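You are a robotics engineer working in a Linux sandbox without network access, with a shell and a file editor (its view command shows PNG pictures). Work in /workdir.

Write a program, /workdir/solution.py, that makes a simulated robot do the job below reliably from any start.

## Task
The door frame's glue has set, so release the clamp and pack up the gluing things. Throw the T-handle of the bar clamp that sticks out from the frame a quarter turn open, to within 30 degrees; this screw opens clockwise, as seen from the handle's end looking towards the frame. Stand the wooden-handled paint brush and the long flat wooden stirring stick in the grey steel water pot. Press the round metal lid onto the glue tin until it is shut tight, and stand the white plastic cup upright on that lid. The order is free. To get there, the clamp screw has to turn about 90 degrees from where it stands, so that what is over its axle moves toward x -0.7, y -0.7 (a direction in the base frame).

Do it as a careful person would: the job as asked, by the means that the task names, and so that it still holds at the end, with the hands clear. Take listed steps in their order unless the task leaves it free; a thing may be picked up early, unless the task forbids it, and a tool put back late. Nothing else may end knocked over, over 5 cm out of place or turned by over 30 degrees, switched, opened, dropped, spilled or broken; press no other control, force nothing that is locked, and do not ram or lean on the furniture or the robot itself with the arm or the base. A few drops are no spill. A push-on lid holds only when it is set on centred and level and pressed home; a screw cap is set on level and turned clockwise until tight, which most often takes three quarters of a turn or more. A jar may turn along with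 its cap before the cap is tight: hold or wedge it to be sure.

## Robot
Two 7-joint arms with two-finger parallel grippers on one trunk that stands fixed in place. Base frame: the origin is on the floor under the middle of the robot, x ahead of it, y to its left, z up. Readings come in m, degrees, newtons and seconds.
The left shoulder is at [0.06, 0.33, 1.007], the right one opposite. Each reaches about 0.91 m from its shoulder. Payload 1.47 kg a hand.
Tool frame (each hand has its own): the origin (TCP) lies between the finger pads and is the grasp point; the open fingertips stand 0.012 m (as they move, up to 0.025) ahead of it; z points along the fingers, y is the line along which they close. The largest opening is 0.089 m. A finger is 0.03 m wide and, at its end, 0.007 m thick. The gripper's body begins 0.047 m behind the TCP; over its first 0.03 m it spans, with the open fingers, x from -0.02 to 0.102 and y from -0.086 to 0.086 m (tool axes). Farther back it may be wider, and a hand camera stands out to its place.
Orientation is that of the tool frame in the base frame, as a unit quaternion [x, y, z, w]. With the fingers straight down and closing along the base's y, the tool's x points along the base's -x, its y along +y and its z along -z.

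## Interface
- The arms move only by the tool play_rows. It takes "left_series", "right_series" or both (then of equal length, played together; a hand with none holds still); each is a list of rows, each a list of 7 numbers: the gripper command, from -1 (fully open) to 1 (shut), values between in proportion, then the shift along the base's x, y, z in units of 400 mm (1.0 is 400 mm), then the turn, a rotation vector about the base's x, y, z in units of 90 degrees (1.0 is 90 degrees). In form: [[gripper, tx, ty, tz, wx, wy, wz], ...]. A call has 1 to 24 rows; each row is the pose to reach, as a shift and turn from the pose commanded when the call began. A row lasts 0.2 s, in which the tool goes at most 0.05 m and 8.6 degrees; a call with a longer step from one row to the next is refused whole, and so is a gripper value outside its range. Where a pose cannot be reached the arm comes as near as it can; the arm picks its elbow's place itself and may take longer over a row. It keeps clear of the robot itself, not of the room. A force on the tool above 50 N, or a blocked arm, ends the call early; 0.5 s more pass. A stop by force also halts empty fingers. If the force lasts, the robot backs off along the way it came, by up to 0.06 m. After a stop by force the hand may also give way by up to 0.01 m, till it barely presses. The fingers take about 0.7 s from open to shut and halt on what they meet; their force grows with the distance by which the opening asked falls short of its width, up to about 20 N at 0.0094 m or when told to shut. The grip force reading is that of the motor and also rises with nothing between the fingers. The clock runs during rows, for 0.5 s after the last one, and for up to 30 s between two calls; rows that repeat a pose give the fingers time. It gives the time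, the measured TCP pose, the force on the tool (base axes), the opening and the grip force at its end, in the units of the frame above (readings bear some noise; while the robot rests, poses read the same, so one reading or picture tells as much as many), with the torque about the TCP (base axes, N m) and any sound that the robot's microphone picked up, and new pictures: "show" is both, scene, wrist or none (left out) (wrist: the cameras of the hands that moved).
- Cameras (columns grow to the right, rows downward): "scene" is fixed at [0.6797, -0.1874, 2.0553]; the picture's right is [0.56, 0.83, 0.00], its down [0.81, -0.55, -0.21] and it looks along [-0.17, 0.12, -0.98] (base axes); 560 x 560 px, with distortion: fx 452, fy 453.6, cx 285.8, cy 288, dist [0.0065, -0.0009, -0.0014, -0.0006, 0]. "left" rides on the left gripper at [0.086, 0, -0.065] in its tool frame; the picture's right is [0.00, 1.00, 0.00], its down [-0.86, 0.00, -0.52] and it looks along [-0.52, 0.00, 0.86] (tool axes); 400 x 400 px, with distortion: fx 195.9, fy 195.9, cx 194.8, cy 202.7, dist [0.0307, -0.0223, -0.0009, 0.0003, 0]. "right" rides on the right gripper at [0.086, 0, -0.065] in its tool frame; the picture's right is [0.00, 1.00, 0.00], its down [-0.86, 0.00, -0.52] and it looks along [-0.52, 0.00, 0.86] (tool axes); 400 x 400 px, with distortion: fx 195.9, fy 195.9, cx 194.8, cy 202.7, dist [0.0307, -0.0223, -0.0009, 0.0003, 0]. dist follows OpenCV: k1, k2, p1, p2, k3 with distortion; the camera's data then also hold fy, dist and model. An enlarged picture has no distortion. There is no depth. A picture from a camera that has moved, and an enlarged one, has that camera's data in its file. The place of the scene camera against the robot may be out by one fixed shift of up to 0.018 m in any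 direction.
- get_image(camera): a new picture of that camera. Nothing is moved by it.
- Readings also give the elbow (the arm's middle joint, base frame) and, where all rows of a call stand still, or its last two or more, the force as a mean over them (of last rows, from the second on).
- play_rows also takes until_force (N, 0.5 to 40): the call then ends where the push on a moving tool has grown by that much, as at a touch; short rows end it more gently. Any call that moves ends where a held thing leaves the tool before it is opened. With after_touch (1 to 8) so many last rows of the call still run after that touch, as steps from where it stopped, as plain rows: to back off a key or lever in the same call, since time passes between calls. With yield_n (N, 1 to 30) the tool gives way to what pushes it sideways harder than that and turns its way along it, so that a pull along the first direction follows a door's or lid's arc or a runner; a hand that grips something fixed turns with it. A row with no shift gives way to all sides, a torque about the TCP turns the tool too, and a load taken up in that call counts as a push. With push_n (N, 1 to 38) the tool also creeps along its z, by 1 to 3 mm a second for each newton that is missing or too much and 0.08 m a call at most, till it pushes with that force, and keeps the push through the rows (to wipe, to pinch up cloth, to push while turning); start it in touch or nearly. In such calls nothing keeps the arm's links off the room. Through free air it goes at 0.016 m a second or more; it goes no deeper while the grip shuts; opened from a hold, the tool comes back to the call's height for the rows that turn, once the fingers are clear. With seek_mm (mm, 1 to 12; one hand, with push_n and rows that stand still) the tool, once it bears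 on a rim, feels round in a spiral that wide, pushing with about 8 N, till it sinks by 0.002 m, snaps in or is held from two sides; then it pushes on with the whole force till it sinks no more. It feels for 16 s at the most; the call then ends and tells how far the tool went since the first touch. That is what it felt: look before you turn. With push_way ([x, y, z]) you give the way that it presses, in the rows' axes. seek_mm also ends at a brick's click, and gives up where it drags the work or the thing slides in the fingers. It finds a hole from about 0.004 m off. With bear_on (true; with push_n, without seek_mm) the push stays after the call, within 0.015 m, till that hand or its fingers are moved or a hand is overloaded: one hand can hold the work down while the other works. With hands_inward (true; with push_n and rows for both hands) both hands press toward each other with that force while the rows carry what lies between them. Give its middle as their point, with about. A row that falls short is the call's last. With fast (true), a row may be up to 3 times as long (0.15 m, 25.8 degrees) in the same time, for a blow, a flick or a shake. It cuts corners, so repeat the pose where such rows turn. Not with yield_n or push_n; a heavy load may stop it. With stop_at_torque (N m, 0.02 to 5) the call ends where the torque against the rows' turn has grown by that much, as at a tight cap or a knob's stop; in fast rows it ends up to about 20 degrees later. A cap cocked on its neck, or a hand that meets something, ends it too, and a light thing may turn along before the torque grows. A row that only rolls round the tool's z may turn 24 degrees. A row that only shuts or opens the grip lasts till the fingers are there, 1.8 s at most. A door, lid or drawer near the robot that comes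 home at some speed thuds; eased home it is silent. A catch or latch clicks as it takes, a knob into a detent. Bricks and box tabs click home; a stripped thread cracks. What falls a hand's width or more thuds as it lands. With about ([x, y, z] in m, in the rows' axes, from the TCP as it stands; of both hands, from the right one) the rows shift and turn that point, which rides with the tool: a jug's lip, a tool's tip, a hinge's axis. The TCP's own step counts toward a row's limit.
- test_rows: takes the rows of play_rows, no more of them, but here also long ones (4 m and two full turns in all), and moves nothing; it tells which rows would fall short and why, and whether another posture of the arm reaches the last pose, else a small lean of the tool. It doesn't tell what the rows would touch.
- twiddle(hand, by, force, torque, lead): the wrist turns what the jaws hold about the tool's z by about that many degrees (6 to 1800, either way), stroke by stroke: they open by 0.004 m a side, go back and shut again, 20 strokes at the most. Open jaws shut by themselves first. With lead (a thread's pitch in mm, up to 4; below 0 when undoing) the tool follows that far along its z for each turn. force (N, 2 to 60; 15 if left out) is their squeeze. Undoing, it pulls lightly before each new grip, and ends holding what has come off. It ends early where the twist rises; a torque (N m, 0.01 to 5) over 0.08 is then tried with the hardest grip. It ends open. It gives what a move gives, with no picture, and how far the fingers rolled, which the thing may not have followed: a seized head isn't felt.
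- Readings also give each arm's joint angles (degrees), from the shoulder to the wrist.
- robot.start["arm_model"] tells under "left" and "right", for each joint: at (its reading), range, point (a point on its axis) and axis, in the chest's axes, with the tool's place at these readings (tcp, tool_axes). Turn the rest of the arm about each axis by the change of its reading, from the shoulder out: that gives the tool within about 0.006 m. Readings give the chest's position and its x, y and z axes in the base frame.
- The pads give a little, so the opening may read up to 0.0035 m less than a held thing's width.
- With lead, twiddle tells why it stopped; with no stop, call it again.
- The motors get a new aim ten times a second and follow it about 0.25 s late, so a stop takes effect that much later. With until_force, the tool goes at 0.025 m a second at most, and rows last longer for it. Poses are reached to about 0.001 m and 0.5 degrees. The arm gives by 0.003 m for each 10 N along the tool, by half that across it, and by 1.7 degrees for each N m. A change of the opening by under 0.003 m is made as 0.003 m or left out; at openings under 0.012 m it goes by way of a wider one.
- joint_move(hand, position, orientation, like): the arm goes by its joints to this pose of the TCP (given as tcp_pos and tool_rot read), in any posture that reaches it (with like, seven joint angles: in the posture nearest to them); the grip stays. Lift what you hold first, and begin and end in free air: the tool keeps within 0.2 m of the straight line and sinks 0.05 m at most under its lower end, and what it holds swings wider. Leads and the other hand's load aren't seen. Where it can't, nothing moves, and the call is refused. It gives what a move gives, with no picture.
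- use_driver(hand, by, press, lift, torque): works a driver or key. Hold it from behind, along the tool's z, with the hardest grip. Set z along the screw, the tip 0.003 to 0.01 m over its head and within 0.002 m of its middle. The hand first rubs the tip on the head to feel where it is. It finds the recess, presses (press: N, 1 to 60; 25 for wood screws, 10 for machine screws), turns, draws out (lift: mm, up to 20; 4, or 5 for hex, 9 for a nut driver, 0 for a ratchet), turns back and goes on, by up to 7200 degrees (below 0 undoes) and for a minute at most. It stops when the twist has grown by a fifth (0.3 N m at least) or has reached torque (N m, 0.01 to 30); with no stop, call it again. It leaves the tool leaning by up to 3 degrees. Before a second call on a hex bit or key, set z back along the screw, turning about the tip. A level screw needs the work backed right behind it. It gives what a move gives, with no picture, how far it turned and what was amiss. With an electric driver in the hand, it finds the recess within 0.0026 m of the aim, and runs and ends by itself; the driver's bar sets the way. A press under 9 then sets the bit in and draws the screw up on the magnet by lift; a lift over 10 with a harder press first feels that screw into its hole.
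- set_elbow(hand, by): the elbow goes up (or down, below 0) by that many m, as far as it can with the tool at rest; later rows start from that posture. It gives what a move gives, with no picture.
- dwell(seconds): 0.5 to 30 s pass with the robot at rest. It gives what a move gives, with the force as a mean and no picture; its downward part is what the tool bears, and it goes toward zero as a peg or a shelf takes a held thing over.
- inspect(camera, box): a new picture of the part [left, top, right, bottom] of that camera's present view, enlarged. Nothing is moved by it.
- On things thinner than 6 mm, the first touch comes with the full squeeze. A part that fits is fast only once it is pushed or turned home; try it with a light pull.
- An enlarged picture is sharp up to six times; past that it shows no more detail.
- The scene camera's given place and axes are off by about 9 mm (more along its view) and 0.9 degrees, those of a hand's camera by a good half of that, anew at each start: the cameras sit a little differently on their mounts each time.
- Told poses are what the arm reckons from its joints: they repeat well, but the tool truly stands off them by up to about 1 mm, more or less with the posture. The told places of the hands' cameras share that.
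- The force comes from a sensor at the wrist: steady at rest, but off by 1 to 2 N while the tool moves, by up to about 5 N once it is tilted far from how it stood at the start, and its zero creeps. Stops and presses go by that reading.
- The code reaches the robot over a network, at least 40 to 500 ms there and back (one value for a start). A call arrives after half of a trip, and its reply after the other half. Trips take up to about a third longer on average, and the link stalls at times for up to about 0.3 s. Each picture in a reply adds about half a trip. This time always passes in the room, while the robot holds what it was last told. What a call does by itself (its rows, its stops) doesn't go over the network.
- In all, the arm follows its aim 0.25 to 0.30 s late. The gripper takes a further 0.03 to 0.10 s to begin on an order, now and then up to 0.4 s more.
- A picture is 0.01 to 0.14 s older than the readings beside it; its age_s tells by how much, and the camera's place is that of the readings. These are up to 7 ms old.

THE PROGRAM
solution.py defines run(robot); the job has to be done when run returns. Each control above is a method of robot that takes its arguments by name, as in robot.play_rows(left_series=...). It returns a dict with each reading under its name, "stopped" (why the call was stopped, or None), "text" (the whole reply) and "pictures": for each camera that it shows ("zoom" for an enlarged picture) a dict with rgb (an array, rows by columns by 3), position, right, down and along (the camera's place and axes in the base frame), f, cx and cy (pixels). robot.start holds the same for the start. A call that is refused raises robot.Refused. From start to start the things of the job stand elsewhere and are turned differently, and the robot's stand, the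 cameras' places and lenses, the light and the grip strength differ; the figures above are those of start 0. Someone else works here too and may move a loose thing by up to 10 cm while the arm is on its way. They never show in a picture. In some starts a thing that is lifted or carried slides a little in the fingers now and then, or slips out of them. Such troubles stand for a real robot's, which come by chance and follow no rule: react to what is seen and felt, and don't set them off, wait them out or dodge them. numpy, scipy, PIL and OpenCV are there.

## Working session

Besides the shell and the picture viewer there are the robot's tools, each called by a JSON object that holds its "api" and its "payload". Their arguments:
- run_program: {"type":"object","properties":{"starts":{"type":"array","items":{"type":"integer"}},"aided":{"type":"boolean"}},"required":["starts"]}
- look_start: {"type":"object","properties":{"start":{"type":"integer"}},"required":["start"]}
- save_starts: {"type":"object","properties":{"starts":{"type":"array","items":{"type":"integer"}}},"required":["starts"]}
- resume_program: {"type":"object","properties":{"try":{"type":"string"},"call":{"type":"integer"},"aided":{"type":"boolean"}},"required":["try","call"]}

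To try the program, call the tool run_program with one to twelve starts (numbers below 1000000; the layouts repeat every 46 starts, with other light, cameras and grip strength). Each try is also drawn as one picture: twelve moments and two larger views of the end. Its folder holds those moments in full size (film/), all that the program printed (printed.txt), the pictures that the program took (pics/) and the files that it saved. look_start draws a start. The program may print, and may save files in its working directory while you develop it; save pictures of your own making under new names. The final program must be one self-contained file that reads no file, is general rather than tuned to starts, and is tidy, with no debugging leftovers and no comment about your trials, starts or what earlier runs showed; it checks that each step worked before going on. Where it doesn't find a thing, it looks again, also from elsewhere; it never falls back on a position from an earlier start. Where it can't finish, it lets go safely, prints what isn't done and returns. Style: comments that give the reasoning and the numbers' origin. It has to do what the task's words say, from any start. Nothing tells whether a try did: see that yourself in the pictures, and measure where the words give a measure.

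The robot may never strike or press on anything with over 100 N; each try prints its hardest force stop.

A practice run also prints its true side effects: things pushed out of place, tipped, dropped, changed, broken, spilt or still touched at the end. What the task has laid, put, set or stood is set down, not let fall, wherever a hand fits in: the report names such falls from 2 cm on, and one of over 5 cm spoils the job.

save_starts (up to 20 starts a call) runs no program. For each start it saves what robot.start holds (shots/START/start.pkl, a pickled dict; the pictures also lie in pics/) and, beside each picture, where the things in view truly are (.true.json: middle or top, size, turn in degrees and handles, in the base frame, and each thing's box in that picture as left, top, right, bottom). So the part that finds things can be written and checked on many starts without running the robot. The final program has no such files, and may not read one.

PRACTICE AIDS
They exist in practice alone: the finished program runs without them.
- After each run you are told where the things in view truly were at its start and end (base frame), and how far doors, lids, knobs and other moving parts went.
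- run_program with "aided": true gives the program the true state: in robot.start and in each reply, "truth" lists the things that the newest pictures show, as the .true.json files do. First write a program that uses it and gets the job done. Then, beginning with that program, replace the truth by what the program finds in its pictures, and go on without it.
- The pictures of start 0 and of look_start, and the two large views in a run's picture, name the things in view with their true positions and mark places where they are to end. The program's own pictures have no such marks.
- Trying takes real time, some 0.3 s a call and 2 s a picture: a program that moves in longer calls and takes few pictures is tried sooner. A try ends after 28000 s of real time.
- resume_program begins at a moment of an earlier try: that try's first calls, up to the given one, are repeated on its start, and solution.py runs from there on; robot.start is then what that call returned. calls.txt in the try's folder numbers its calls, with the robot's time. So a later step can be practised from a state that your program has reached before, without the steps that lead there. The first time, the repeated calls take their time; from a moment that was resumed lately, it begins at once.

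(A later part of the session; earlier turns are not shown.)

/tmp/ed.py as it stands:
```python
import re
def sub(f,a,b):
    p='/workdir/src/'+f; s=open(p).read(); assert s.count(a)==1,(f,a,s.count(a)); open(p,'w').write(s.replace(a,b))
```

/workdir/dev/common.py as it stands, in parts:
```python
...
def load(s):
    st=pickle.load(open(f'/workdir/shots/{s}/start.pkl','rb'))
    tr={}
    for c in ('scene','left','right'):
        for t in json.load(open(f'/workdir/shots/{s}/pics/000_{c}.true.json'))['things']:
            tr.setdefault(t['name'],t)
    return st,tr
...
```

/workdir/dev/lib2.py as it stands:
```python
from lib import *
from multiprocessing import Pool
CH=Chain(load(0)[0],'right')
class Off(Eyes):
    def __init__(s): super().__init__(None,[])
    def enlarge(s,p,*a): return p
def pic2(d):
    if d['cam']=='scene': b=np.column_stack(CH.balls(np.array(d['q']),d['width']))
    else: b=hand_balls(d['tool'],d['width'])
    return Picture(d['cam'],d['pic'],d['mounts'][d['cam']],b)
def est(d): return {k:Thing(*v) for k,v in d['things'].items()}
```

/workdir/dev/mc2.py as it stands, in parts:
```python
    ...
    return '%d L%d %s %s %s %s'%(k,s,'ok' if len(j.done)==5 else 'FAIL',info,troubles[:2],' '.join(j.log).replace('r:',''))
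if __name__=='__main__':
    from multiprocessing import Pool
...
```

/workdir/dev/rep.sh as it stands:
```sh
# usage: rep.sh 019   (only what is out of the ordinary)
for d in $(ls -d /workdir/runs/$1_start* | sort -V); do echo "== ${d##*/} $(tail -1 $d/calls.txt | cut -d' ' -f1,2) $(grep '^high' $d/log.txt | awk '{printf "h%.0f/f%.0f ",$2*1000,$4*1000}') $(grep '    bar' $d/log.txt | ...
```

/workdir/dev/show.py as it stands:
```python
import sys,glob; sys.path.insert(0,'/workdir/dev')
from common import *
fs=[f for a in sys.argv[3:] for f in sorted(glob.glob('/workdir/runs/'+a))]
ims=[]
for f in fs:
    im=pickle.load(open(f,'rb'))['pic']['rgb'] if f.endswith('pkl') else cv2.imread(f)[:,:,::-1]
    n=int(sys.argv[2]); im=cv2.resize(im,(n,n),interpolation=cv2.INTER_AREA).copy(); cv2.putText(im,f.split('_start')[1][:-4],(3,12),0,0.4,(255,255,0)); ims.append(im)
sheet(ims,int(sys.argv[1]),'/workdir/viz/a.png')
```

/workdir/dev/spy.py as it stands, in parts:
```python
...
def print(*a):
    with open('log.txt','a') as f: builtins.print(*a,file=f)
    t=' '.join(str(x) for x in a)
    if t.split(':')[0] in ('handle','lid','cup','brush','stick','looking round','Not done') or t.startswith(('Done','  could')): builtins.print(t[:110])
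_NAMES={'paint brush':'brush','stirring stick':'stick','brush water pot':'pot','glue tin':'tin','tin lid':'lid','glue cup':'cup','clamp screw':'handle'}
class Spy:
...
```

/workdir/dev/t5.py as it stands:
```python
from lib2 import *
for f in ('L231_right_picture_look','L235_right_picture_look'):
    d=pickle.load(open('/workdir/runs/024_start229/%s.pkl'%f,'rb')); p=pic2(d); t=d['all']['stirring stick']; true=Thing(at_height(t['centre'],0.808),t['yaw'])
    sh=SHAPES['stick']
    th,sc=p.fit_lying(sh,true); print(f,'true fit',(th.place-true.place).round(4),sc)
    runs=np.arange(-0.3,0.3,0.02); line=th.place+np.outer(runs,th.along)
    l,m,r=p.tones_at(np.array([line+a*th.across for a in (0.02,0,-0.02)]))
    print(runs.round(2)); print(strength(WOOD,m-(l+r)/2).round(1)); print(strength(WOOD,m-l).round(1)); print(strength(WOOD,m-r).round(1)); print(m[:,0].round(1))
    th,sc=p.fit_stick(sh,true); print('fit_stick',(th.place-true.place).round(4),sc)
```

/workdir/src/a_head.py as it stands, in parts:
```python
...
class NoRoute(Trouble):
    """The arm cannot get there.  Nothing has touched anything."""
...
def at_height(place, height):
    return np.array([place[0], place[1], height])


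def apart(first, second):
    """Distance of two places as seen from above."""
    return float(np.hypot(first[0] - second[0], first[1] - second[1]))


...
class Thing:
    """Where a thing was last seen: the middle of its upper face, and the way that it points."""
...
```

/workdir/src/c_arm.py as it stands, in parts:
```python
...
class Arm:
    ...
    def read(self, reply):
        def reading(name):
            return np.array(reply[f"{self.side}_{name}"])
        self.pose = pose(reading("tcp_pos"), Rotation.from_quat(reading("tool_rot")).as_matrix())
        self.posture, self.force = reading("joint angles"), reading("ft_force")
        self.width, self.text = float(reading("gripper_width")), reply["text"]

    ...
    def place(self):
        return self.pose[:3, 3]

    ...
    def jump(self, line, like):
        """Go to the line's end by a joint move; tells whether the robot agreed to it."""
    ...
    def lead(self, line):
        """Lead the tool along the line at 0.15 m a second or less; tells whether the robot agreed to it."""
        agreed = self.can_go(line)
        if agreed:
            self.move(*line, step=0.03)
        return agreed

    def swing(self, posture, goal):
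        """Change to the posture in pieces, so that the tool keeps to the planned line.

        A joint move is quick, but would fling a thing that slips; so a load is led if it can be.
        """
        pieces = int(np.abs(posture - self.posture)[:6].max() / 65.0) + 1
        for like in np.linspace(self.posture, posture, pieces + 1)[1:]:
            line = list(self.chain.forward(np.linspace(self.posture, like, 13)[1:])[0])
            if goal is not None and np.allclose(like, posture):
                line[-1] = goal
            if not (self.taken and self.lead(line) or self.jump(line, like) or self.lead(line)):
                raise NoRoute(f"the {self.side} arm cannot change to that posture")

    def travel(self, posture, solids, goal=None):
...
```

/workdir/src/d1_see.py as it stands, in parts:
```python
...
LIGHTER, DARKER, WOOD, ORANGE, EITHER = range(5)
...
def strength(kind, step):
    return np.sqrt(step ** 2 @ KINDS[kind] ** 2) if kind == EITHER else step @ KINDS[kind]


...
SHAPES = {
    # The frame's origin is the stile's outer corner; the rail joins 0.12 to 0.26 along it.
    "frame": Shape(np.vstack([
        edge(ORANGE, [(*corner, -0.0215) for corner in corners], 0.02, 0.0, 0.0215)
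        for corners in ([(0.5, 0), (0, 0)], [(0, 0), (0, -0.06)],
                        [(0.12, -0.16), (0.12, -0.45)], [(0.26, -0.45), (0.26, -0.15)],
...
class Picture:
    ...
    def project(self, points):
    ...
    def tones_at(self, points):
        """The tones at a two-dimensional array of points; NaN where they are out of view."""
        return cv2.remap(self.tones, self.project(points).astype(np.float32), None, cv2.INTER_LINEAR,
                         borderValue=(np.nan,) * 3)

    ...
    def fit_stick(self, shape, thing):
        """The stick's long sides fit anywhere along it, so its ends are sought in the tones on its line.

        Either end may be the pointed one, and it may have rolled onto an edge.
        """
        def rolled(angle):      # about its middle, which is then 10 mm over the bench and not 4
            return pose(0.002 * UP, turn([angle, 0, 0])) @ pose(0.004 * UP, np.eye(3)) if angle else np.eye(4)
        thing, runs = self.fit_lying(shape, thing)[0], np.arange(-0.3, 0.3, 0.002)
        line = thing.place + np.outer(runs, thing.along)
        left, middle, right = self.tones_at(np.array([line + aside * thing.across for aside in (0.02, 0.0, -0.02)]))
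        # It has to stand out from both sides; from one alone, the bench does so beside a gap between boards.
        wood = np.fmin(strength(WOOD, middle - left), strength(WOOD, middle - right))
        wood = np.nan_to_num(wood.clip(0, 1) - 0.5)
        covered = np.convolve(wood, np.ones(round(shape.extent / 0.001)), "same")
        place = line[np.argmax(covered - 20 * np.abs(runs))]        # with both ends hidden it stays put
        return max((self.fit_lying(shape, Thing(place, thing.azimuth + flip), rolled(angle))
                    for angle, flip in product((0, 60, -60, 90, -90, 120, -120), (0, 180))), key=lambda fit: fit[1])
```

```bash
cd /workdir; python3 - <<'E'
import pickle,glob,numpy as np
for s in (250,264,206,237,242):
    for f in sorted(glob.glob('runs/025_start%d/L*right_picture_in_hand.pkl'%s)):
        d=pickle.load(open(f,'rb')); print(s,f.split('/')[-1][:4],np.round(d['q']).astype(int),d['tool'][:3,3].round(2))
E
sed -n 296,326p runs/025_start264/calls.txt | awk '{printf "%s:%s ",$1,$4}'; grep "#307\|#310" runs/025_start264/log.txt
```

```text
250 L245 [ -31   37    2   71   25   88 -124] [ 0.62 -0.53  0.94]
250 L255 [  3 -11  41 112 -39 106 -60] [ 0.39 -0.22  1.13]
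250 L259 [  2 -10  35 135 -43  84 -48] [ 0.4  -0.28  0.98]
250 L297 [ 16  51  -2  48 -13  74  68] [ 0.76 -0.19  0.94]
250 L307 [ 35  -1  20 101 -59 128 -62] [ 0.39 -0.21  1.21]
250 L311 [ 32  -4  16 124 -52 109 -47] [ 0.4  -0.26  1.07]
264 L224 [-39  17  -3 102 -29  73 120] [ 0.37 -0.74  0.94]
264 L231 [-51  15  -3  87 -49 113 -60] [ 0.15 -0.78  1.12]
264 L235 [-59  14  -3 111 -49  93 -47] [ 0.09 -0.78  0.98]
264 L263 [-50  32  -5  81 -29  70 103] [ 0.34 -0.89  0.94]
264 L302 [-65  36  -6  70  -6 102 162] [ 0.2  -0.83  0.94]
264 L352 [-104  -10   -3  137 -142  -41  100] [ 0.1  -0.68  0.94]
264 L366 [-85  24  49  66 -66 134 -64] [ 0.16 -0.78  1.21]
264 L370 [-107   13   52  100  -51  107  -52] [ 0.11 -0.78  1.07]
206 L239 [ -37   39    2   76   45   76 -111] [ 0.66 -0.56  0.94]
206 L245 [-46  -8  -2 110  45  81  83] [ 0.47 -0.55  1.13]
206 L249 [-40  -1   2 125  54  59  72] [ 0.52 -0.51  0.98]
206 L277 [ 12  30  -1  84 -13  57  57] [ 0.71 -0.25  0.94]
206 L287 [-23  -8 -33 115  67  89  71] [ 0.47 -0.56  1.17]
206 L291 [-21   2 -30 127  76  80  53] [ 0.51 -0.52  1.03]
237 L215 [ -21   40    4   63    6   89 -144] [ 0.64 -0.48  0.94]
237 L226 [-40 -32 -14 147  77  64  68] [ 0.43 -0.52  1.11]
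237 L230 [-34 -10  -9 150  97  56  43] [ 0.48 -0.5   0.95]
237 L290 [  2  48  -2  52 -12  88 118] [ 0.71 -0.37  0.94]
237 L300 [-39   0 -24 108  68 107  66] [ 0.44 -0.56  1.17]
237 L304 [-35   3 -20 125  68  92  49] [ 0.47 -0.51  1.03]
242 L237 [ -9  31  18  83 -40  75 111] [ 0.67 -0.39  0.94]
242 L249 [-42   9  -8  96  57 100  66] [ 0.51 -0.54  1.12]
242 L253 [-42  13   0 114  60  80  53] [ 0.54 -0.49  0.98]
242 L280 [ 12  30  -1  83 -14  59  63] [ 0.71 -0.25  0.94]
242 L290 [-36  14 -22  92  71 113  66] [ 0.5  -0.55  1.17]
242 L294 [-31  14 -19 108  68  98  53] [ 0.53 -0.5   1.04]
296:play_rows 297:play_rows 298:play_rows 299:play_rows 300:play_rows 301:play_rows 302:get_image 303:test_rows 304:play_rows 305:test_rows 306:play_rows 307:test_rows 308:test_rows 309:test_rows 310:test_rows 311:test_rows 312:test_rows 313:test_rows 314:test_rows 315:play_rows 316:test_rows 317:play_rows 318:test_rows 319:play_rows 320:test_rows 321:play_rows 322:play_rows 323:play_rows 324:play_rows 325:play_rows 326:joint_move   #307 test_rows ['right hand would fall short: row 11, 12 (row 11: joint 1, 7 at its end (1 is at the shoulder); short by 0.001 m and 72.0 degrees; another posture of the arm reaches the l']
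  #310 test_rows ['right hand would fall short: row 10, 11, 12 (row 10: joint 2, 7 at its end (1 is at the shoulder); short by 0.003 m and 68.0 degrees; another posture of the arm reaches t']
```

```bash
cd /workdir; python3 - <<'E'
exec(open('/tmp/ed.py').read())
sub('c_arm.py','''        A joint move is quick, but would fling a thing that slips; so a load is led if it can be.
        """
        pieces = int(np.abs(posture - self.posture)[:6].max() / 65.0) + 1
''','''        A joint move is quick, but would fling a thing that slips; so a load is led if it can be.
        The robot then picks the elbow's place itself, which a joint move on the spot puts right.
        """
        pieces = int(np.abs(posture - self.posture)[:7 if self.taken else 6].max() / 65.0) + 1
''')
sub('c_arm.py','''            if not (self.taken and self.lead(line) or self.jump(line, like) or self.lead(line)):
                raise NoRoute(f"the {self.side} arm cannot change to that posture")
''','''            if self.taken and self.lead(line):
                if np.abs(like - self.posture).max() > 15.0:
                    self.jump(line, like)
            elif not (self.jump(line, like) or self.lead(line)):
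                raise NoRoute(f"the {self.side} arm cannot change to that posture")
''')
E
python3 dev/build.py dev/spy.py; python3 -c "import solution"; cat > dev/t8.py <<'E'
"""regression of the stick's fit on all saved pictures"""
from lib2 import *
def one(f):
    d=pickle.load(open(f,'rb')); t=d['all'].get('stirring stick')
    if not t or abs(t['centre'][2]-0.805)>0.007 or 'stick' not in d['things'] or not d['mounts']['right'].any(): return None
    p=pic2(d); true=Thing(at_height(t['centre'],0.808),t['yaw']); px=p.project(true.place)
    if not(20<px.min() and px.max()<p.size-20) or np.isnan(p.tones_at(true.place[None,None]+0.08*np.array([[true.along,-true.along]]))).all(): return None
    if d['cam']!='scene' and (apart(d['tool'][:3,3],true.place)>0.16 or d['width']>0.045): return None
    th,sc=p.fit_stick(SHAPES['stick'],replace(true,place=true.place+0.03*true.along))
    return f.split('runs/')[1][:22],d['cam'],round(1000*(th.place-true.place)@true.along,1),round(sc,2)
if __name__=='__main__':
    fs=sorted(glob.glob('/workdir/runs/02[2345]_*/L*right_picture_look.pkl'))+sorted(glob.glob('/workdir/runs/02[2345]_*/L0[3-6]*scene_picture_survey.pkl'))
    with Pool(2) as P_: r=[x for x in P_.map(one,fs) if x]
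    e=np.array([x[2] for x in r]); print(len(r),np.percentile(np.abs(e),[50,90,99])); print([x for x in r if abs(x[2])>8 or x[3]<0.7])
E
cd dev; export OMP_NUM_THREADS=1 OPENBLAS_NUM_THREADS=1; time python3 t8.py
```

```text
226 [ 1.3    3.75  22.175]
[('022_start105/L232_righ', 'right', np.float64(9.6), np.float64(0.95)), ('022_start165/L199_righ', 'right', np.float64(-3.9), np.float64(0.64)), ('023_start169/L200_righ', 'right', np.float64(-1.9), np.float64(0.69)), ('023_start170/L186_righ', 'right', np.float64(-2.2), np.float64(0.65)), ('023_start170/L194_righ', 'right', np.float64(-1.3), np.float64(0.68)), ('023_start170/L254_righ', 'right', np.float64(-16.8), np.float64(0.75)), ('024_start189/L201_righ', 'right', np.float64(8.2), np.float64(0.8)), ('024_start189/L203_righ', 'right', np.float64(5.0), np.float64(0.69)), ('024_start229/L260_righ', 'right', np.float64(23.8), np.float64(0.85)), ('024_start229/L282_righ', 'right', np.float64(-75.0), np.float64(0.67)), ('025_start189/L186_righ', 'right', np.float64(8.7), np.float64(0.8)), ('025_start237/L272_righ', 'right', np.float64(17.3), np.float64(0.93)), ('025_start237/L276_righ', 'right', np.float64(-9.6), np.float64(0.98)), ('025_start250/L279_righ', 'right', np.float64(-11.0), np.float64(0.99)), ('025_start250/L281_righ', 'right', np.float64(48.7), np.float64(0.68))]
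real	0m19.869s
user	0m30.828s
sys	0m3.107s
```

```bash
cd /workdir; python3 dev/show.py 3 300 "024_start229/L260*" "024_start229/L282*" "023_start170/L254*"; grep "#260\|#282" runs/024_start229/log.txt | cut -c1-100
```

```text
    #260 right stick err 3.0 -0.3 0.0 az 0.1 s 0.98
    #282 right stick err -0.8 -0.3 0.0 az 0.1 s 0.95
```

View /workdir/viz/a.png

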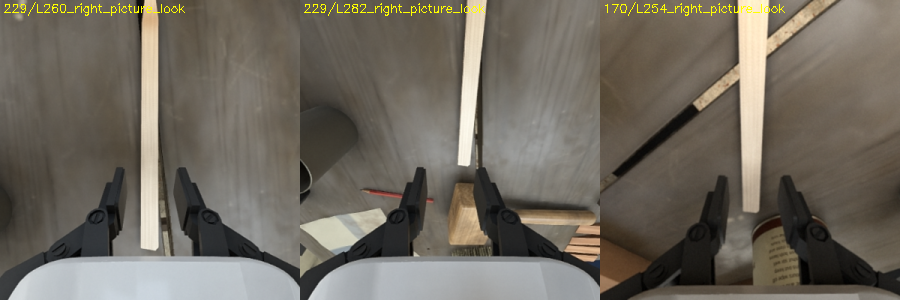

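```bash
cd /workdir; python3 - <<'E'
exec(open('/tmp/ed.py').read())
sub('d1_see.py',"wood = np.fmin(","wood = np.minimum(")
E
cd dev; export OMP_NUM_THREADS=1 OPENBLAS_NUM_THREADS=1; python3 t5.py | grep fit_; python3 t8.py | sed 's/np.float64//g'; sed -i 's/true.place+0.03\*true.along/true.place+0.003*true.along/' t8.py;  python3 t8.py | sed 's/np.float64//g'
```

```text
fit_stick [0.002 0.002 0.   ] 0.9934567463854368
fit_stick [0.002 0.002 0.   ] 0.9645750913258121
226 [ 1.35  5.2  27.25]
[('022_start105/L232_righ', 'right', (9.6), (0.95)), ('022_start165/L199_righ', 'right', (18.2), (0.47)), ('022_start165/L258_righ', 'right', (27.1), (0.88)), ('022_start166/L234_righ', 'right', (27.3), (0.86)), ('023_start170/L186_righ', 'right', (-2.2), (0.65)), ('023_start170/L194_righ', 'right', (-1.3), (0.68)), ('023_start170/L254_righ', 'right', (-6.4), (0.69)), ('024_start189/L201_righ', 'right', (8.2), (0.8)), ('024_start189/L203_righ', 'right', (5.0), (0.69)), ('024_start191/L254_righ', 'right', (26.9), (0.86)), ('024_start206/L244_righ', 'right', (26.0), (0.89)), ('024_start216/L251_righ', 'right', (22.5), (0.75)), ('024_start220/L241_righ', 'right', (13.8), (0.81)), ('024_start224/L245_righ', 'right', (26.5), (0.7)), ('024_start229/L260_righ', 'right', (23.8), (0.85)), ('024_start229/L284_righ', 'right', (26.6), (0.75)), ('024_start229/L286_righ', 'right', (28.6), (0.79)), ('025_start189/L186_righ', 'right', (8.7), (0.8)), ('025_start206/L267_righ', 'right', (27.7), (0.88)), ('025_start237/L272_righ', 'right', (17.3), (0.93)), ('025_start237/L276_righ', 'right', (-10.8), (0.98)), ('025_start242/L270_righ', 'right', (-9.6), (0.99)), ('025_start250/L279_righ', 'right', (-11.0), (0.99))]
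226 [ 1.3    3.4   10.475]
[('022_start105/L232_righ', 'right', (9.5), (0.95)), ('022_start165/L199_righ', 'right', (-4.0), (0.66)), ('023_start170/L186_righ', 'right', (-1.8), (0.65)), ('023_start170/L194_righ', 'right', (-1.2), (0.67)), ('023_start173/L220_righ', 'right', (-10.7), (0.95)), ('024_start189/L203_righ', 'right', (4.7), (0.68)), ('025_start189/L186_righ', 'right', (9.0), (0.8)), ('025_start189/L188_righ', 'right', (4.2), (0.68)), ('025_start237/L272_righ', 'right', (17.0), (0.94)), ('025_start237/L276_righ', 'right', (-9.8), (0.99)), ('025_start250/L279_righ', 'right', (-11.5), (0.99))]
```

```bash
cd /workdir; python3 - <<'E'
exec(open('/tmp/ed.py').read())
sub('d1_see.py','''        wood = np.minimum(strength(WOOD, middle - left), strength(WOOD, middle - right))
        wood = np.nan_to_num(wood.clip(0, 1) - 0.5)
''','''        wood = np.min([np.nan_to_num(strength(WOOD, middle - side).clip(0, 1) - 0.5) for side in (left, right)], 0)
''')
E
cd dev; export OMP_NUM_THREADS=1 OPENBLAS_NUM_THREADS=1; python3 t5.py | grep fit_; python3 t8.py | sed 's/np.float64//g'; sed -i 's/true.place+0.003\*true.along/true.place+0.03*true.along/' t8.py;  python3 t8.py | sed 's/np.float64//g' | cut -c1-900; cd ..;  python3 dev/build.py dev/spy.py; python3 -c "import solution"
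```

```text
fit_stick [0.002 0.002 0.   ] 0.9934567463854368
fit_stick [0.002 0.002 0.   ] 0.9645750913258121
226 [ 1.3  3.3 11.3]
[('022_start105/L232_righ', 'right', (9.5), (0.95)), ('022_start165/L199_righ', 'right', (-3.8), (0.64)), ('023_start170/L186_righ', 'right', (-1.8), (0.65)), ('023_start170/L194_righ', 'right', (-1.2), (0.67)), ('023_start173/L220_righ', 'right', (-10.7), (0.95)), ('024_start189/L203_righ', 'right', (8.8), (0.8)), ('025_start189/L186_righ', 'right', (9.0), (0.8)), ('025_start189/L188_righ', 'right', (0.5), (0.65)), ('025_start237/L272_righ', 'right', (17.0), (0.94)), ('025_start237/L276_righ', 'right', (-9.9), (0.98)), ('025_start250/L279_righ', 'right', (-11.5), (0.99)), ('025_start250/L281_righ', 'right', (48.4), (0.68))]
226 [ 1.35  5.2  27.6 ]
[('022_start105/L232_righ', 'right', (9.6), (0.95)), ('022_start165/L199_righ', 'right', (18.2), (0.47)), ('022_start165/L258_righ', 'right', (27.1), (0.88)), ('022_start166/L234_righ', 'right', (27.3), (0.86)), ('023_start170/L186_righ', 'right', (-2.2), (0.65)), ('023_start170/L194_righ', 'right', (-1.3), (0.68)), ('023_start170/L254_righ', 'right', (-6.4), (0.69)), ('024_start189/L201_righ', 'right', (8.2), (0.8)), ('024_start189/L203_righ', 'right', (5.0), (0.69)), ('024_start191/L254_righ', 'right', (26.9), (0.86)), ('024_start206/L244_righ', 'right', (26.0), (0.89)), ('024_start216/L251_righ', 'right', (22.5), (0.75)), ('024_start224/L245_righ', 'right', (26.5), (0.7)), ('024_start229/L260_righ', 'right', (23.8), (0.85)), ('024_start229/L284_righ', 'right', (26.6), (0.75)), ('024_start229/L286_righ', 'right', (28.6), (0.79)), ('025_start189/L186_righ', 'right', (8.7), (0.8)), ('025
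```

```bash
cd /workdir; python3 - <<'E'
exec(open('/tmp/ed.py').read())
sub('d1_see.py','''        wood = np.min([np.nan_to_num(strength(WOOD, middle - side).clip(0, 1) - 0.5) for side in (left, right)], 0)
''','''        wood = np.minimum(strength(WOOD, middle - left), strength(WOOD, middle - right))
        wood = np.nan_to_num(wood.clip(0, 1) - 0.5)
''')
E
python3 dev/build.py dev/spy.py; python3 -c "import solution"; rm -rf src_v5; cp -r src src_v5
```

```text
(no output)
```

{"api": "run_program", "payload": {"starts": [264,296,280,292,304,308,312,278,289,314,301,320], "aided": true}}

```text
start 264: the program ran to its end; ended at 427 s after 361 calls; force stops 0; side effects: none; picture: runs/026_start264/film.png
truly, at the start (base frame, m): clamp screw middle [0.577, -0.172, 0.824], turned to -0.0 degrees (shut -5400.0, open 1980.0); paint brush middle [0.15, -0.71, 0.808], turned 90.0 degrees; brush water pot middle [0.067, -0.778, 0.847], turned 80.0 degrees; glue tin middle [0.279, -0.587, 0.869], turned 5.0 degrees; stirring stick middle [0.278, -0.929, 0.804], turned 34.0 degrees; glue cup middle [0.437, -0.722, 0.838], turned 38.0 degrees; tin lid middle [0.41, -0.58, 0.847], turned 0.0 degrees; clamp jaw middle [0.576, -0.433, 0.784], slid to -0.0 (shut -0.06, open 0.022)
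truly, at the end (base frame, m): clamp screw middle [0.577, -0.173, 0.824], turned to 89.2 degrees (shut -5400.0, open 1980.0); paint brush middle [0.048, -0.788, 0.908], turned 29.0 degrees; brush water pot middle [0.067, -0.778, 0.847], turned 80.0 degrees; glue tin middle [0.279, -0.587, 0.869], turned 5.0 degrees; stirring stick middle [0.035, -0.75, 0.94], turned -24.0 degrees; glue cup middle [0.28, -0.588, 0.98], turned 42.0 degrees; tin lid middle [0.279, -0.587, 0.938], turned -19.0 degrees; tape measure middle [-0.03, -0.58, 0.833], turned 40.0 degrees; red pencil middle [-0.083, -0.787, 0.803], turned 70.0 degrees; cotton rag middle [-0.248, -0.638, 0.801], its own corners [[-0.347, -0.773, 0.801], [-0.113, -0.729, 0.801], [-0.153, -0.511, 0.801], [-0.386, -0.555, 0.801]], 100% lying open
truly, parts that move: clamp screw turns from -5400 (shut) to 1980 (open) degrees: -0 at the start, -0 to 89.2 on the way, 89.2 at the end; clamp jaw slides from -60 (shut) to 22 (open) mm: -0 at the start, -0 to 1 on the way, 1 at the end
brush: right arm: stopped in row 5 (right hand): the held thing left the tool; the commanded pose is now the m
stick: right arm: stopped in row 4 (right hand): the held thing left the tool; the commanded pose is now the m

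start 296: the program ran to its end; ended at 510 s after 339 calls; force stops 0; side effects: none; picture: runs/026_start296/film.png
truly, at the start (base frame, m): clamp screw middle [0.495, 0.322, 0.824], turned to -0.0 degrees (shut -5400.0, open 1980.0); paint brush middle [0.625, -0.414, 0.808], turned 172.0 degrees; brush water pot middle [0.407, -0.303, 0.847], turned -6.0 degrees; glue tin middle [0.544, -0.189, 0.869], turned -137.0 degrees; stirring stick middle [0.757, -0.304, 0.804], turned 135.0 degrees; glue cup middle [0.848, -0.28, 0.838], turned -2.0 degrees; tin lid middle [0.665, -0.085, 0.847], turned 45.0 degrees; tape measure middle [0.354, -0.396, 0.833], turned 85.0 degrees; clamp jaw middle [0.678, 0.137, 0.784], slid to -0.0 (shut -0.06, open 0.022)
truly, at the end (base frame, m): clamp screw middle [0.496, 0.321, 0.824], turned to 89.2 degrees (shut -5400.0, open 1980.0); paint brush middle [0.409, -0.325, 0.908], turned 97.0 degrees; brush water pot middle [0.407, -0.304, 0.847], turned -6.0 degrees; glue tin middle [0.544, -0.189, 0.869], turned -137.0 degrees; stirring stick middle [0.445, -0.315, 0.943], turned -36.0 degrees; glue cup middle [0.543, -0.186, 0.98], turned 0.0 degrees; tin lid middle [0.544, -0.189, 0.938], turned 43.0 degrees
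truly, parts that move: clamp screw turns from -5400 (shut) to 1980 (open) degrees: -0 at the start, -0 to 89.2 on the way, 89.2 at the end; clamp jaw slides from -60 (shut) to 22 (open) mm: -0 at the start, -0 to 1 on the way, 1 at the end
brush: right arm: stopped in row 9 (right hand): the held thing left the tool; the commanded pose is now the m

start 280: the program ran to its end; ended at 355 s after 287 calls; force stops 0; side effects: none; picture: runs/026_start280/film.png
truly, at the start (base frame, m): clamp screw middle [0.495, 0.322, 0.824], turned to -0.0 degrees (shut -5400.0, open 1980.0); paint brush middle [0.6, -0.434, 0.808], turned 151.0 degrees; brush water pot middle [0.395, -0.264, 0.847], turned -46.0 degrees; glue tin middle [0.597, -0.221, 0.869], turned 58.0 degrees; stirring stick middle [0.849, -0.404, 0.804], turned 96.0 degrees; glue cup middle [0.802, -0.193, 0.838], turned 131.0 degrees; tin lid middle [0.665, -0.085, 0.847], turned 45.0 degrees; tape measure middle [0.354, -0.396, 0.833], turned 85.0 degrees
truly, at the end (base frame, m): clamp screw middle [0.496, 0.321, 0.824], turned to 90.5 degrees (shut -5400.0, open 1980.0); paint brush middle [0.392, -0.285, 0.908], turned 82.0 degrees; brush water pot middle [0.395, -0.264, 0.847], turned -46.0 degrees; glue tin middle [0.598, -0.221, 0.869], turned 58.0 degrees; stirring stick middle [0.43, -0.285, 0.943], turned -50.0 degrees; glue cup middle [0.597, -0.22, 0.98], turned 132.0 degrees; tin lid middle [0.598, -0.221, 0.938], turned 46.0 degrees
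truly, parts that move: clamp screw turns from -5400 (shut) to 1980 (open) degrees: -0 at the start, -0 to 90.5 on the way, 90.5 at the end; clamp jaw slides from -60 (shut) to 22 (open) mm: -0 at the start, -0 to 1 on the way, 1 at the end

start 292: the program ran to its end; ended at 482 s after 380 calls; force stops 0; side effects: none; picture: runs/026_start292/film.png
truly, at the start (base frame, m): clamp screw middle [0.53, 0.286, 0.824], turned to -0.0 degrees (shut -5400.0, open 1980.0); paint brush middle [0.676, -0.581, 0.808], turned -88.0 degrees; brush water pot middle [0.463, -0.484, 0.847], turned 126.0 degrees; glue tin middle [0.631, -0.326, 0.869], turned -108.0 degrees; stirring stick middle [0.792, -0.34, 0.804], turned 135.0 degrees; glue cup middle [0.887, -0.339, 0.838], turned 126.0 degrees; tin lid middle [0.7, -0.12, 0.847], turned 45.0 degrees; tape measure middle [0.389, -0.431, 0.833], turned 85.0 degrees
truly, at the end (base frame, m): clamp screw middle [0.531, 0.286, 0.824], turned to 90.8 degrees (shut -5400.0, open 1980.0); paint brush middle [0.477, -0.468, 0.908], turned -132.0 degrees; brush water pot middle [0.463, -0.484, 0.847], turned 126.0 degrees; glue tin middle [0.631, -0.326, 0.869], turned -108.0 degrees; stirring stick middle [0.446, -0.448, 0.943], turned 96.0 degrees; glue cup middle [0.631, -0.326, 0.98], turned 126.0 degrees; tin lid middle [0.631, -0.326, 0.938], turned 43.0 degrees
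truly, parts that move: clamp screw turns from -5400 (shut) to 1980 (open) degrees: -0 at the start, -0 to 90.8 on the way, 90.8 at the end; clamp jaw slides from -60 (shut) to 22 (open) mm: -0 at the start, -0 to 1 on the way, 1 at the end
brush: right arm: stopped in row 5 (right hand): the held thing left the tool; the commanded pose is now the m
stick: right arm: stopped in row 6 (right hand): the held thing left the tool; the commanded pose is now the m

start 304: the program ran to its end; ended at 380 s after 286 calls; force stops 0; side effects: none; picture: runs/026_start304/film.png
truly, at the start (base frame, m): clamp screw middle [0.495, 0.322, 0.824], turned to -0.0 degrees (shut -5400.0, open 1980.0); paint brush middle [0.548, -0.421, 0.808], turned 63.0 degrees; brush water pot middle [0.46, -0.311, 0.847], turned -114.0 degrees; glue tin middle [0.575, -0.192, 0.869], turned -60.0 degrees; stirring stick middle [0.831, -0.483, 0.804], turned -99.0 degrees; glue cup middle [0.815, -0.19, 0.838], turned 65.0 degrees; tin lid middle [0.665, -0.085, 0.847], turned 45.0 degrees; tape measure middle [0.354, -0.396, 0.833], turned 85.0 degrees
truly, at the end (base frame, m): clamp screw middle [0.496, 0.321, 0.824], turned to 88.9 degrees (shut -5400.0, open 1980.0); paint brush middle [0.462, -0.292, 0.909], turned -97.0 degrees; brush water pot middle [0.46, -0.311, 0.847], turned -114.0 degrees; glue tin middle [0.575, -0.192, 0.869], turned -60.0 degrees; stirring stick middle [0.426, -0.291, 0.944], turned 127.0 degrees; glue cup middle [0.577, -0.19, 0.98], turned 64.0 degrees; tin lid middle [0.575, -0.192, 0.938], turned 52.0 degrees
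truly, parts that move: clamp screw turns from -5400 (shut) to 1980 (open) degrees: -0 at the start, -0 to 88.9 on the way, 88.9 at the end; clamp jaw slides from -60 (shut) to 22 (open) mm: -0 at the start, -0 to 1 on the way, 1 at the end

start 308: the program ran to its end; ended at 422 s after 321 calls; force stops 0; side effects: none; picture: runs/026_start308/film.png
truly, at the start (base frame, m): clamp screw middle [0.495, 0.322, 0.824], turned to -0.0 degrees (shut -5400.0, open 1980.0); paint brush middle [0.503, -0.173, 0.808], turned -2.0 degrees; brush water pot middle [0.514, -0.418, 0.847], turned -96.0 degrees; glue tin middle [0.65, -0.284, 0.869], turned -121.0 degrees; stirring stick middle [0.813, -0.444, 0.804], turned -69.0 degrees; glue cup middle [0.812, -0.193, 0.838], turned 78.0 degrees; tin lid middle [0.665, -0.085, 0.847], turned 45.0 degrees; tape measure middle [0.354, -0.396, 0.833], turned 85.0 degrees
truly, at the end (base frame, m): clamp screw middle [0.496, 0.321, 0.824], turned to 90.4 degrees (shut -5400.0, open 1980.0); paint brush middle [0.521, -0.438, 0.908], turned 110.0 degrees; brush water pot middle [0.514, -0.418, 0.847], turned -96.0 degrees; glue tin middle [0.65, -0.284, 0.869], turned -121.0 degrees; stirring stick middle [0.527, -0.435, 0.948], turned 121.0 degrees; glue cup middle [0.65, -0.283, 0.98], turned 77.0 degrees; tin lid middle [0.65, -0.284, 0.938], turned 46.0 degrees
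truly, parts that move: clamp screw turns from -5400 (shut) to 1980 (open) degrees: -0 at the start, -0 to 90.4 on the way, 90.4 at the end; clamp jaw slides from -60 (shut) to 22 (open) mm: -0 at the start, -0 to 1 on the way, 1 at the end
brush: the stick has been moved

start 312: the program ran to its end; ended at 712 s after 611 calls; force stops 0; side effects: none; picture: runs/026_start312/film.png
truly, at the start (base frame, m): clamp screw middle [0.495, 0.322, 0.824], turned to -0.0 degrees (shut -5400.0, open 1980.0); paint brush middle [0.626, -0.296, 0.808], turned 25.0 degrees; brush water pot middle [0.513, -0.505, 0.847], turned -29.0 degrees; glue tin middle [0.486, -0.166, 0.869], turned -32.0 degrees; stirring stick middle [0.831, -0.366, 0.804], turned 92.0 degrees; glue cup middle [0.774, -0.154, 0.838], turned 63.0 degrees; tin lid middle [0.665, -0.085, 0.847], turned 45.0 degrees; tape measure middle [0.354, -0.396, 0.833], turned 85.0 degrees
truly, at the end (base frame, m): clamp screw middle [0.496, 0.321, 0.824], turned to 88.4 degrees (shut -5400.0, open 1980.0); paint brush middle [0.583, -0.308, 0.824], turned 41.0 degrees; brush water pot middle [0.513, -0.505, 0.847], turned -29.0 degrees; glue tin middle [0.486, -0.166, 0.869], turned -32.0 degrees; stirring stick middle [0.52, -0.555, 0.935], turned -84.0 degrees; glue cup middle [0.486, -0.166, 0.98], turned 64.0 degrees; tin lid middle [0.486, -0.166, 0.938], turned 46.0 degrees; wooden mallet middle [0.587, -0.799, 0.83], turned 120.0 degrees; red pencil middle [0.463, -0.58, 0.803], turned 115.0 degrees
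truly, parts that move: clamp screw turns from -5400 (shut) to 1980 (open) degrees: -0 at the start, -0 to 88.4 on the way, 88.4 at the end; clamp jaw slides from -60 (shut) to 22 (open) mm: -0 at the start, -0 to 1 on the way, 1 at the end
cup: the cup is not where it was
brush: right arm: stopped in row 8 (right hand): the held thing left the tool; the commanded pose is now the m
brush: no way to stand the brush in the pot
brush: no way to stand the brush in the pot
brush: no way to stand the brush in the pot
brush: no way to stand the brush in the pot
brush: no way to stand the brush in the pot
Not done: stand the brush in the pot.

start 278: the program ran to its end; ended at 310 s after 270 calls; force stops 0; side effects: none; picture: runs/026_start278/film.png
truly, at the start (base frame, m): clamp screw middle [0.627, -0.172, 0.824], turned to -0.0 degrees (shut -5400.0, open 1980.0); paint brush middle [0.171, -0.775, 0.808], turned -26.0 degrees; brush water pot middle [0.12, -0.543, 0.847], turned -24.0 degrees; glue tin middle [0.284, -0.523, 0.869], turned -36.0 degrees; stirring stick middle [0.37, -0.8, 0.804], turned 90.0 degrees; glue cup middle [0.499, -0.873, 0.838], turned 10.0 degrees; tin lid middle [0.46, -0.58, 0.847], turned 0.0 degrees
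truly, at the end (base frame, m): clamp screw middle [0.627, -0.173, 0.824], turned to 89.5 degrees (shut -5400.0, open 1980.0); paint brush middle [0.115, -0.522, 0.908], turned -76.0 degrees; brush water pot middle [0.12, -0.543, 0.847], turned -24.0 degrees; glue tin middle [0.284, -0.523, 0.869], turned -36.0 degrees; stirring stick middle [0.08, -0.536, 0.943], turned 150.0 degrees; glue cup middle [0.286, -0.523, 0.98], turned 10.0 degrees; tin lid middle [0.284, -0.523, 0.938], turned -16.0 degrees; tape measure middle [0.02, -0.58, 0.833], turned 40.0 degrees; cotton rag middle [-0.198, -0.638, 0.801], its own corners [[-0.297, -0.773, 0.801], [-0.063, -0.729, 0.801], [-0.103, -0.511, 0.801], [-0.336, -0.555, 0.801]], 100% lying open; red pencil middle [-0.033, -0.787, 0.803], turned 70.0 degrees
truly, parts that move: clamp screw turns from -5400 (shut) to 1980 (open) degrees: -0 at the start, -0 to 89.5 on the way, 89.5 at the end; clamp jaw slides from -60 (shut) to 22 (open) mm: -0 at the start, -0 to 1 on the way, 1 at the end

start 289: the program ran to its end; ended at 324 s after 277 calls; force stops 0; side effects: none; picture: runs/026_start289/film.png
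truly, at the start (base frame, m): clamp screw middle [0.627, -0.172, 0.824], turned to -0.0 degrees (shut -5400.0, open 1980.0); paint brush middle [0.045, -0.806, 0.808], turned 92.0 degrees; brush water pot middle [0.149, -0.512, 0.847], turned -107.0 degrees; glue tin middle [0.202, -0.65, 0.869], turned -10.0 degrees; stirring stick middle [0.335, -0.917, 0.804], turned -133.0 degrees; glue cup middle [0.48, -0.721, 0.838], turned -24.0 degrees; tin lid middle [0.46, -0.58, 0.847], turned 0.0 degrees
truly, at the end (base frame, m): clamp screw middle [0.627, -0.173, 0.824], turned to 89.1 degrees (shut -5400.0, open 1980.0); paint brush middle [0.129, -0.52, 0.908], turned 22.0 degrees; brush water pot middle [0.149, -0.512, 0.847], turned -107.0 degrees; glue tin middle [0.202, -0.652, 0.869], turned -10.0 degrees; stirring stick middle [0.13, -0.521, 0.948], turned 22.0 degrees; glue cup middle [0.203, -0.654, 0.98], turned -24.0 degrees; tin lid middle [0.202, -0.652, 0.938], turned -42.0 degrees; tape measure middle [0.02, -0.58, 0.833], turned 40.0 degrees; cotton rag middle [-0.198, -0.638, 0.801], its own corners [[-0.297, -0.773, 0.801], [-0.063, -0.729, 0.801], [-0.103, -0.511, 0.801], [-0.336, -0.555, 0.801]], 100% lying open; red pencil middle [-0.033, -0.787, 0.803], turned 70.0 degrees
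truly, parts that move: clamp screw turns from -5400 (shut) to 1980 (open) degrees: -0 at the start, -0 to 89.1 on the way, 89.1 at the end; clamp jaw slides from -60 (shut) to 22 (open) mm: -0 at the start, -0 to 1 on the way, 1 at the end

start 314: the program ran to its end; ended at 440 s after 323 calls; force stops 0; side effects: none; picture: runs/026_start314/film.png
truly, at the start (base frame, m): clamp screw middle [0.495, 0.322, 0.824], turned to -0.0 degrees (shut -5400.0, open 1980.0); paint brush middle [0.614, -0.448, 0.808], turned -145.0 degrees; brush water pot middle [0.489, -0.402, 0.847], turned -156.0 degrees; glue tin middle [0.554, -0.184, 0.869], turned 40.0 degrees; stirring stick middle [0.848, -0.498, 0.804], turned 34.0 degrees; glue cup middle [0.696, -0.234, 0.838], turned 173.0 degrees; tin lid middle [0.665, -0.085, 0.847], turned 45.0 degrees; tape measure middle [0.354, -0.396, 0.833], turned 85.0 degrees
truly, at the end (base frame, m): clamp screw middle [0.496, 0.321, 0.824], turned to 89.5 degrees (shut -5400.0, open 1980.0); paint brush middle [0.485, -0.381, 0.908], turned -79.0 degrees; brush water pot middle [0.489, -0.402, 0.847], turned -156.0 degrees; glue tin middle [0.554, -0.184, 0.869], turned 40.0 degrees; stirring stick middle [0.525, -0.38, 0.941], turned -132.0 degrees; glue cup middle [0.553, -0.184, 0.98], turned 174.0 degrees; tin lid middle [0.554, -0.184, 0.938], turned 48.0 degrees
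truly, parts that move: clamp screw turns from -5400 (shut) to 1980 (open) degrees: -0 at the start, -0 to 89.5 on the way, 89.5 at the end; clamp jaw slides from -60 (shut) to 22 (open) mm: -0 at the start, -0 to 1 on the way, 1 at the end
stick: right arm: stopped in row 7 (right hand): the held thing left the tool; the commanded pose is now the m
stick: right arm: stopped in row 5 (right hand): the held thing left the tool; the commanded pose is now the m

start 301: the program ran to its end; ended at 337 s after 278 calls; force stops 0; side effects: none; picture: runs/026_start301/film.png
truly, at the start (base frame, m): clamp screw middle [0.577, -0.172, 0.824], turned to -0.0 degrees (shut -5400.0, open 1980.0); paint brush middle [0.059, -0.739, 0.808], turned 57.0 degrees; brush water pot middle [0.067, -0.54, 0.847], turned -13.0 degrees; glue tin middle [0.257, -0.633, 0.869], turned 8.0 degrees; stirring stick middle [0.263, -0.915, 0.804], turned 65.0 degrees; glue cup middle [0.412, -0.854, 0.838], turned 1.0 degrees; tin lid middle [0.41, -0.58, 0.847], turned 0.0 degrees
truly, at the end (base frame, m): clamp screw middle [0.577, -0.173, 0.824], turned to 87.6 degrees (shut -5400.0, open 1980.0); paint brush middle [0.066, -0.519, 0.908], turned -88.0 degrees; brush water pot middle [0.067, -0.54, 0.847], turned -13.0 degrees; glue tin middle [0.258, -0.633, 0.869], turned 8.0 degrees; stirring stick middle [0.03, -0.525, 0.944], turned 137.0 degrees; glue cup middle [0.258, -0.633, 0.98], turned 1.0 degrees; tin lid middle [0.258, -0.633, 0.938], turned -20.0 degrees; tape measure middle [-0.03, -0.58, 0.833], turned 40.0 degrees; red pencil middle [-0.083, -0.787, 0.803], turned 70.0 degrees; cotton rag middle [-0.248, -0.638, 0.801], its own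 corners [[-0.347, -0.773, 0.801], [-0.113, -0.729, 0.801], [-0.153, -0.511, 0.801], [-0.386, -0.555, 0.801]], 100% lying open
truly, parts that move: clamp screw turns from -5400 (shut) to 1980 (open) degrees: -0 at the start, -0 to 87.6 on the way, 87.6 at the end; clamp jaw slides from -60 (shut) to 22 (open) mm: -0 at the start, -0 to 1 on the way, 1 at the end

start 320: the program ran to its end; ended at 342 s after 270 calls; force stops 0; side effects: none; picture: runs/026_start320/film.png
truly, at the start (base frame, m): clamp screw middle [0.495, 0.322, 0.824], turned to -0.0 degrees (shut -5400.0, open 1980.0); paint brush middle [0.614, -0.383, 0.808], turned -158.0 degrees; brush water pot middle [0.431, -0.318, 0.847], turned 45.0 degrees; glue tin middle [0.476, -0.204, 0.869], turned 132.0 degrees; stirring stick middle [0.789, -0.48, 0.804], turned 43.0 degrees; glue cup middle [0.798, -0.184, 0.838], turned 33.0 degrees; tin lid middle [0.665, -0.085, 0.847], turned 45.0 degrees; tape measure middle [0.354, -0.396, 0.833], turned 85.0 degrees
truly, at the end (base frame, m): clamp screw middle [0.496, 0.321, 0.824], turned to 88.6 degrees (shut -5400.0, open 1980.0); paint brush middle [0.42, -0.3, 0.908], turned -58.0 degrees; brush water pot middle [0.431, -0.318, 0.847], turned 45.0 degrees; glue tin middle [0.476, -0.204, 0.869], turned 132.0 degrees; stirring stick middle [0.458, -0.286, 0.941], turned -112.0 degrees; glue cup middle [0.478, -0.204, 0.98], turned 34.0 degrees; tin lid middle [0.476, -0.204, 0.938], turned 44.0 degrees
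truly, parts that move: clamp screw turns from -5400 (shut) to 1980 (open) degrees: -0 at the start, -0 to 88.6 on the way, 88.6 at the end; clamp jaw slides from -60 (shut) to 22 (open) mm: -0 at the start, -0 to 1 on the way, 1 at the end
```

```bash
cd /workdir; grep -v " err .* s 0.[5-9][0-9]$\| err .* s 1.00$\|held .* same\|pot not seen" runs/026_start312/log.txt | sed 's/; the commanded pose is now the measured one//; s/ \+/ /g; s/rel .* tilt/tilt/' | cut -c1-130 | awk '/stroke stick/{p=1} p' | uniq | head -22; ls runs/026_start312 | grep "L2[5-9]" | head -14 | tr '\n' ' '; for s in 264 296 292 314; do grep -B1 -A1 "#.*left the tool" runs/026_start$s/log.txt | grep -v " err \|^--\|^brush\|^stick" | sed 's/; the commanded pose is now the measured one//; s/ \+/ /g; s/rel .* tilt/tilt/' | cut -c1-110 | grep -v "play_rows"; done
```

```text
stroke stick
 begin side right (3, -90, 30) 4.99 off 1
 #230 right stick not seen
 #236(235) MOVED stirring stick [ 0.831 -0.366 0.804] -> [ 0.74 -0.39 0.804] tilt 0 yaw 88.0 w 0.0201
 begin side right (1, -0.06, 30) 0.67 off 2
 #254 play_rows ['heard: thud', 'stopped in row 8 (right hand): the held thing left the tool']
 #254(253) MOVED paint brush [ 0.626 -0.296 0.917] -> [ 0.583 -0.308 0.824] tilt 89 yaw 41.0 w 0.0
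brush: right arm: stopped in row 8 (right hand): the held thing left the tool
 stands brush True(na) False
 #265 scene brush not seen
 begin side right None 0.32 off 3
 #272 right brush not seen
 begin side right None 0.22 off 1
 #277 right brush not seen
 begin side right None 0.85 off 1
 #282 right brush not seen
 begin side right None 0.15 off 7
 #286 right brush not seen
 begin side right None 0.18 off 1
 #291 right brush not seen
 begin side right None 0.21 off 5
 #296 right brush not seen
L252_right_picture_in_hand.pkl L260_scene_picture_survey.pkl L261_sceneZ_enlarge_confirm.pkl L262_sceneZ_enlarge_confirm.pkl L263_sceneZ_enlarge_confirm.pkl L264_sceneZ_enlarge_confirm.pkl L265_sceneZ_enlarge_confirm.pkl L269_right_picture_view.pkl L270_rightZ_enlarge_confirm.pkl L271_rightZ_enlarge_confirm.pkl L272_rightZ_enlarge_confirm.pkl L274_right_picture_view.pkl L275_rightZ_enlarge_confirm.pkl L276_rightZ_enlarge_confirm.pkl  #247(246) MOVED paint brush [ 0.258 -0.796 0.847] -> [ 0.275 -0.787 0.808] tilt 0 yaw -150.0 w 0.0
 #311(310) MOVED stirring stick [ 0.278 -0.929 0.844] -> [ 0.292 -0.927 0.804] tilt 0 yaw 34.0 w 0.0
 held brush same prior [ 0.6116 -0.4611 0.9185] new [ 0.6116 -0.4611 0.9185] true [0.611, -0.463, 0.918] w 0.0
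 #234(233) MOVED paint brush [ 0.611 -0.463 0.918] -> [ 0.595 -0.52 0.808] tilt 0 yaw 96.0 w 0.0
 #260(259) MOVED paint brush [ 0.676 -0.581 0.808] -> [ 0.675 -0.579 0.843] tilt 4 yaw -88.0 w 0.0255
 #261(260) MOVED paint brush [ 0.675 -0.579 0.843] -> [ 0.696 -0.547 0.808] tilt 0 yaw -97.0 w 0.0
 #326(325) MOVED stirring stick [ 0.65 -0.197 0.804] -> [ 0.646 -0.197 0.804] tilt 0 yaw 180.0 w 0.0
 held stick same prior [ 0.8499 -0.4651 0.9136] new [ 0.8499 -0.4651 0.9136] true [0.848, -0.467, 0.914] w 0.0
 #245(244) MOVED stirring stick [ 0.848 -0.467 0.914] -> [ 0.785 -0.446 0.804] tilt 180 yaw 12.0 w 0.0
 #269(268) MOVED stirring stick [ 0.784 -0.446 0.844] -> [ 0.775 -0.447 0.804] tilt 180 yaw 14.0 w 0.0
```

```bash
cd /workdir; python3 dev/show.py 3 340 "026_start312/L261*" "026_start312/L269*" "026_start312/L274*"
```

```text
(no output)
```

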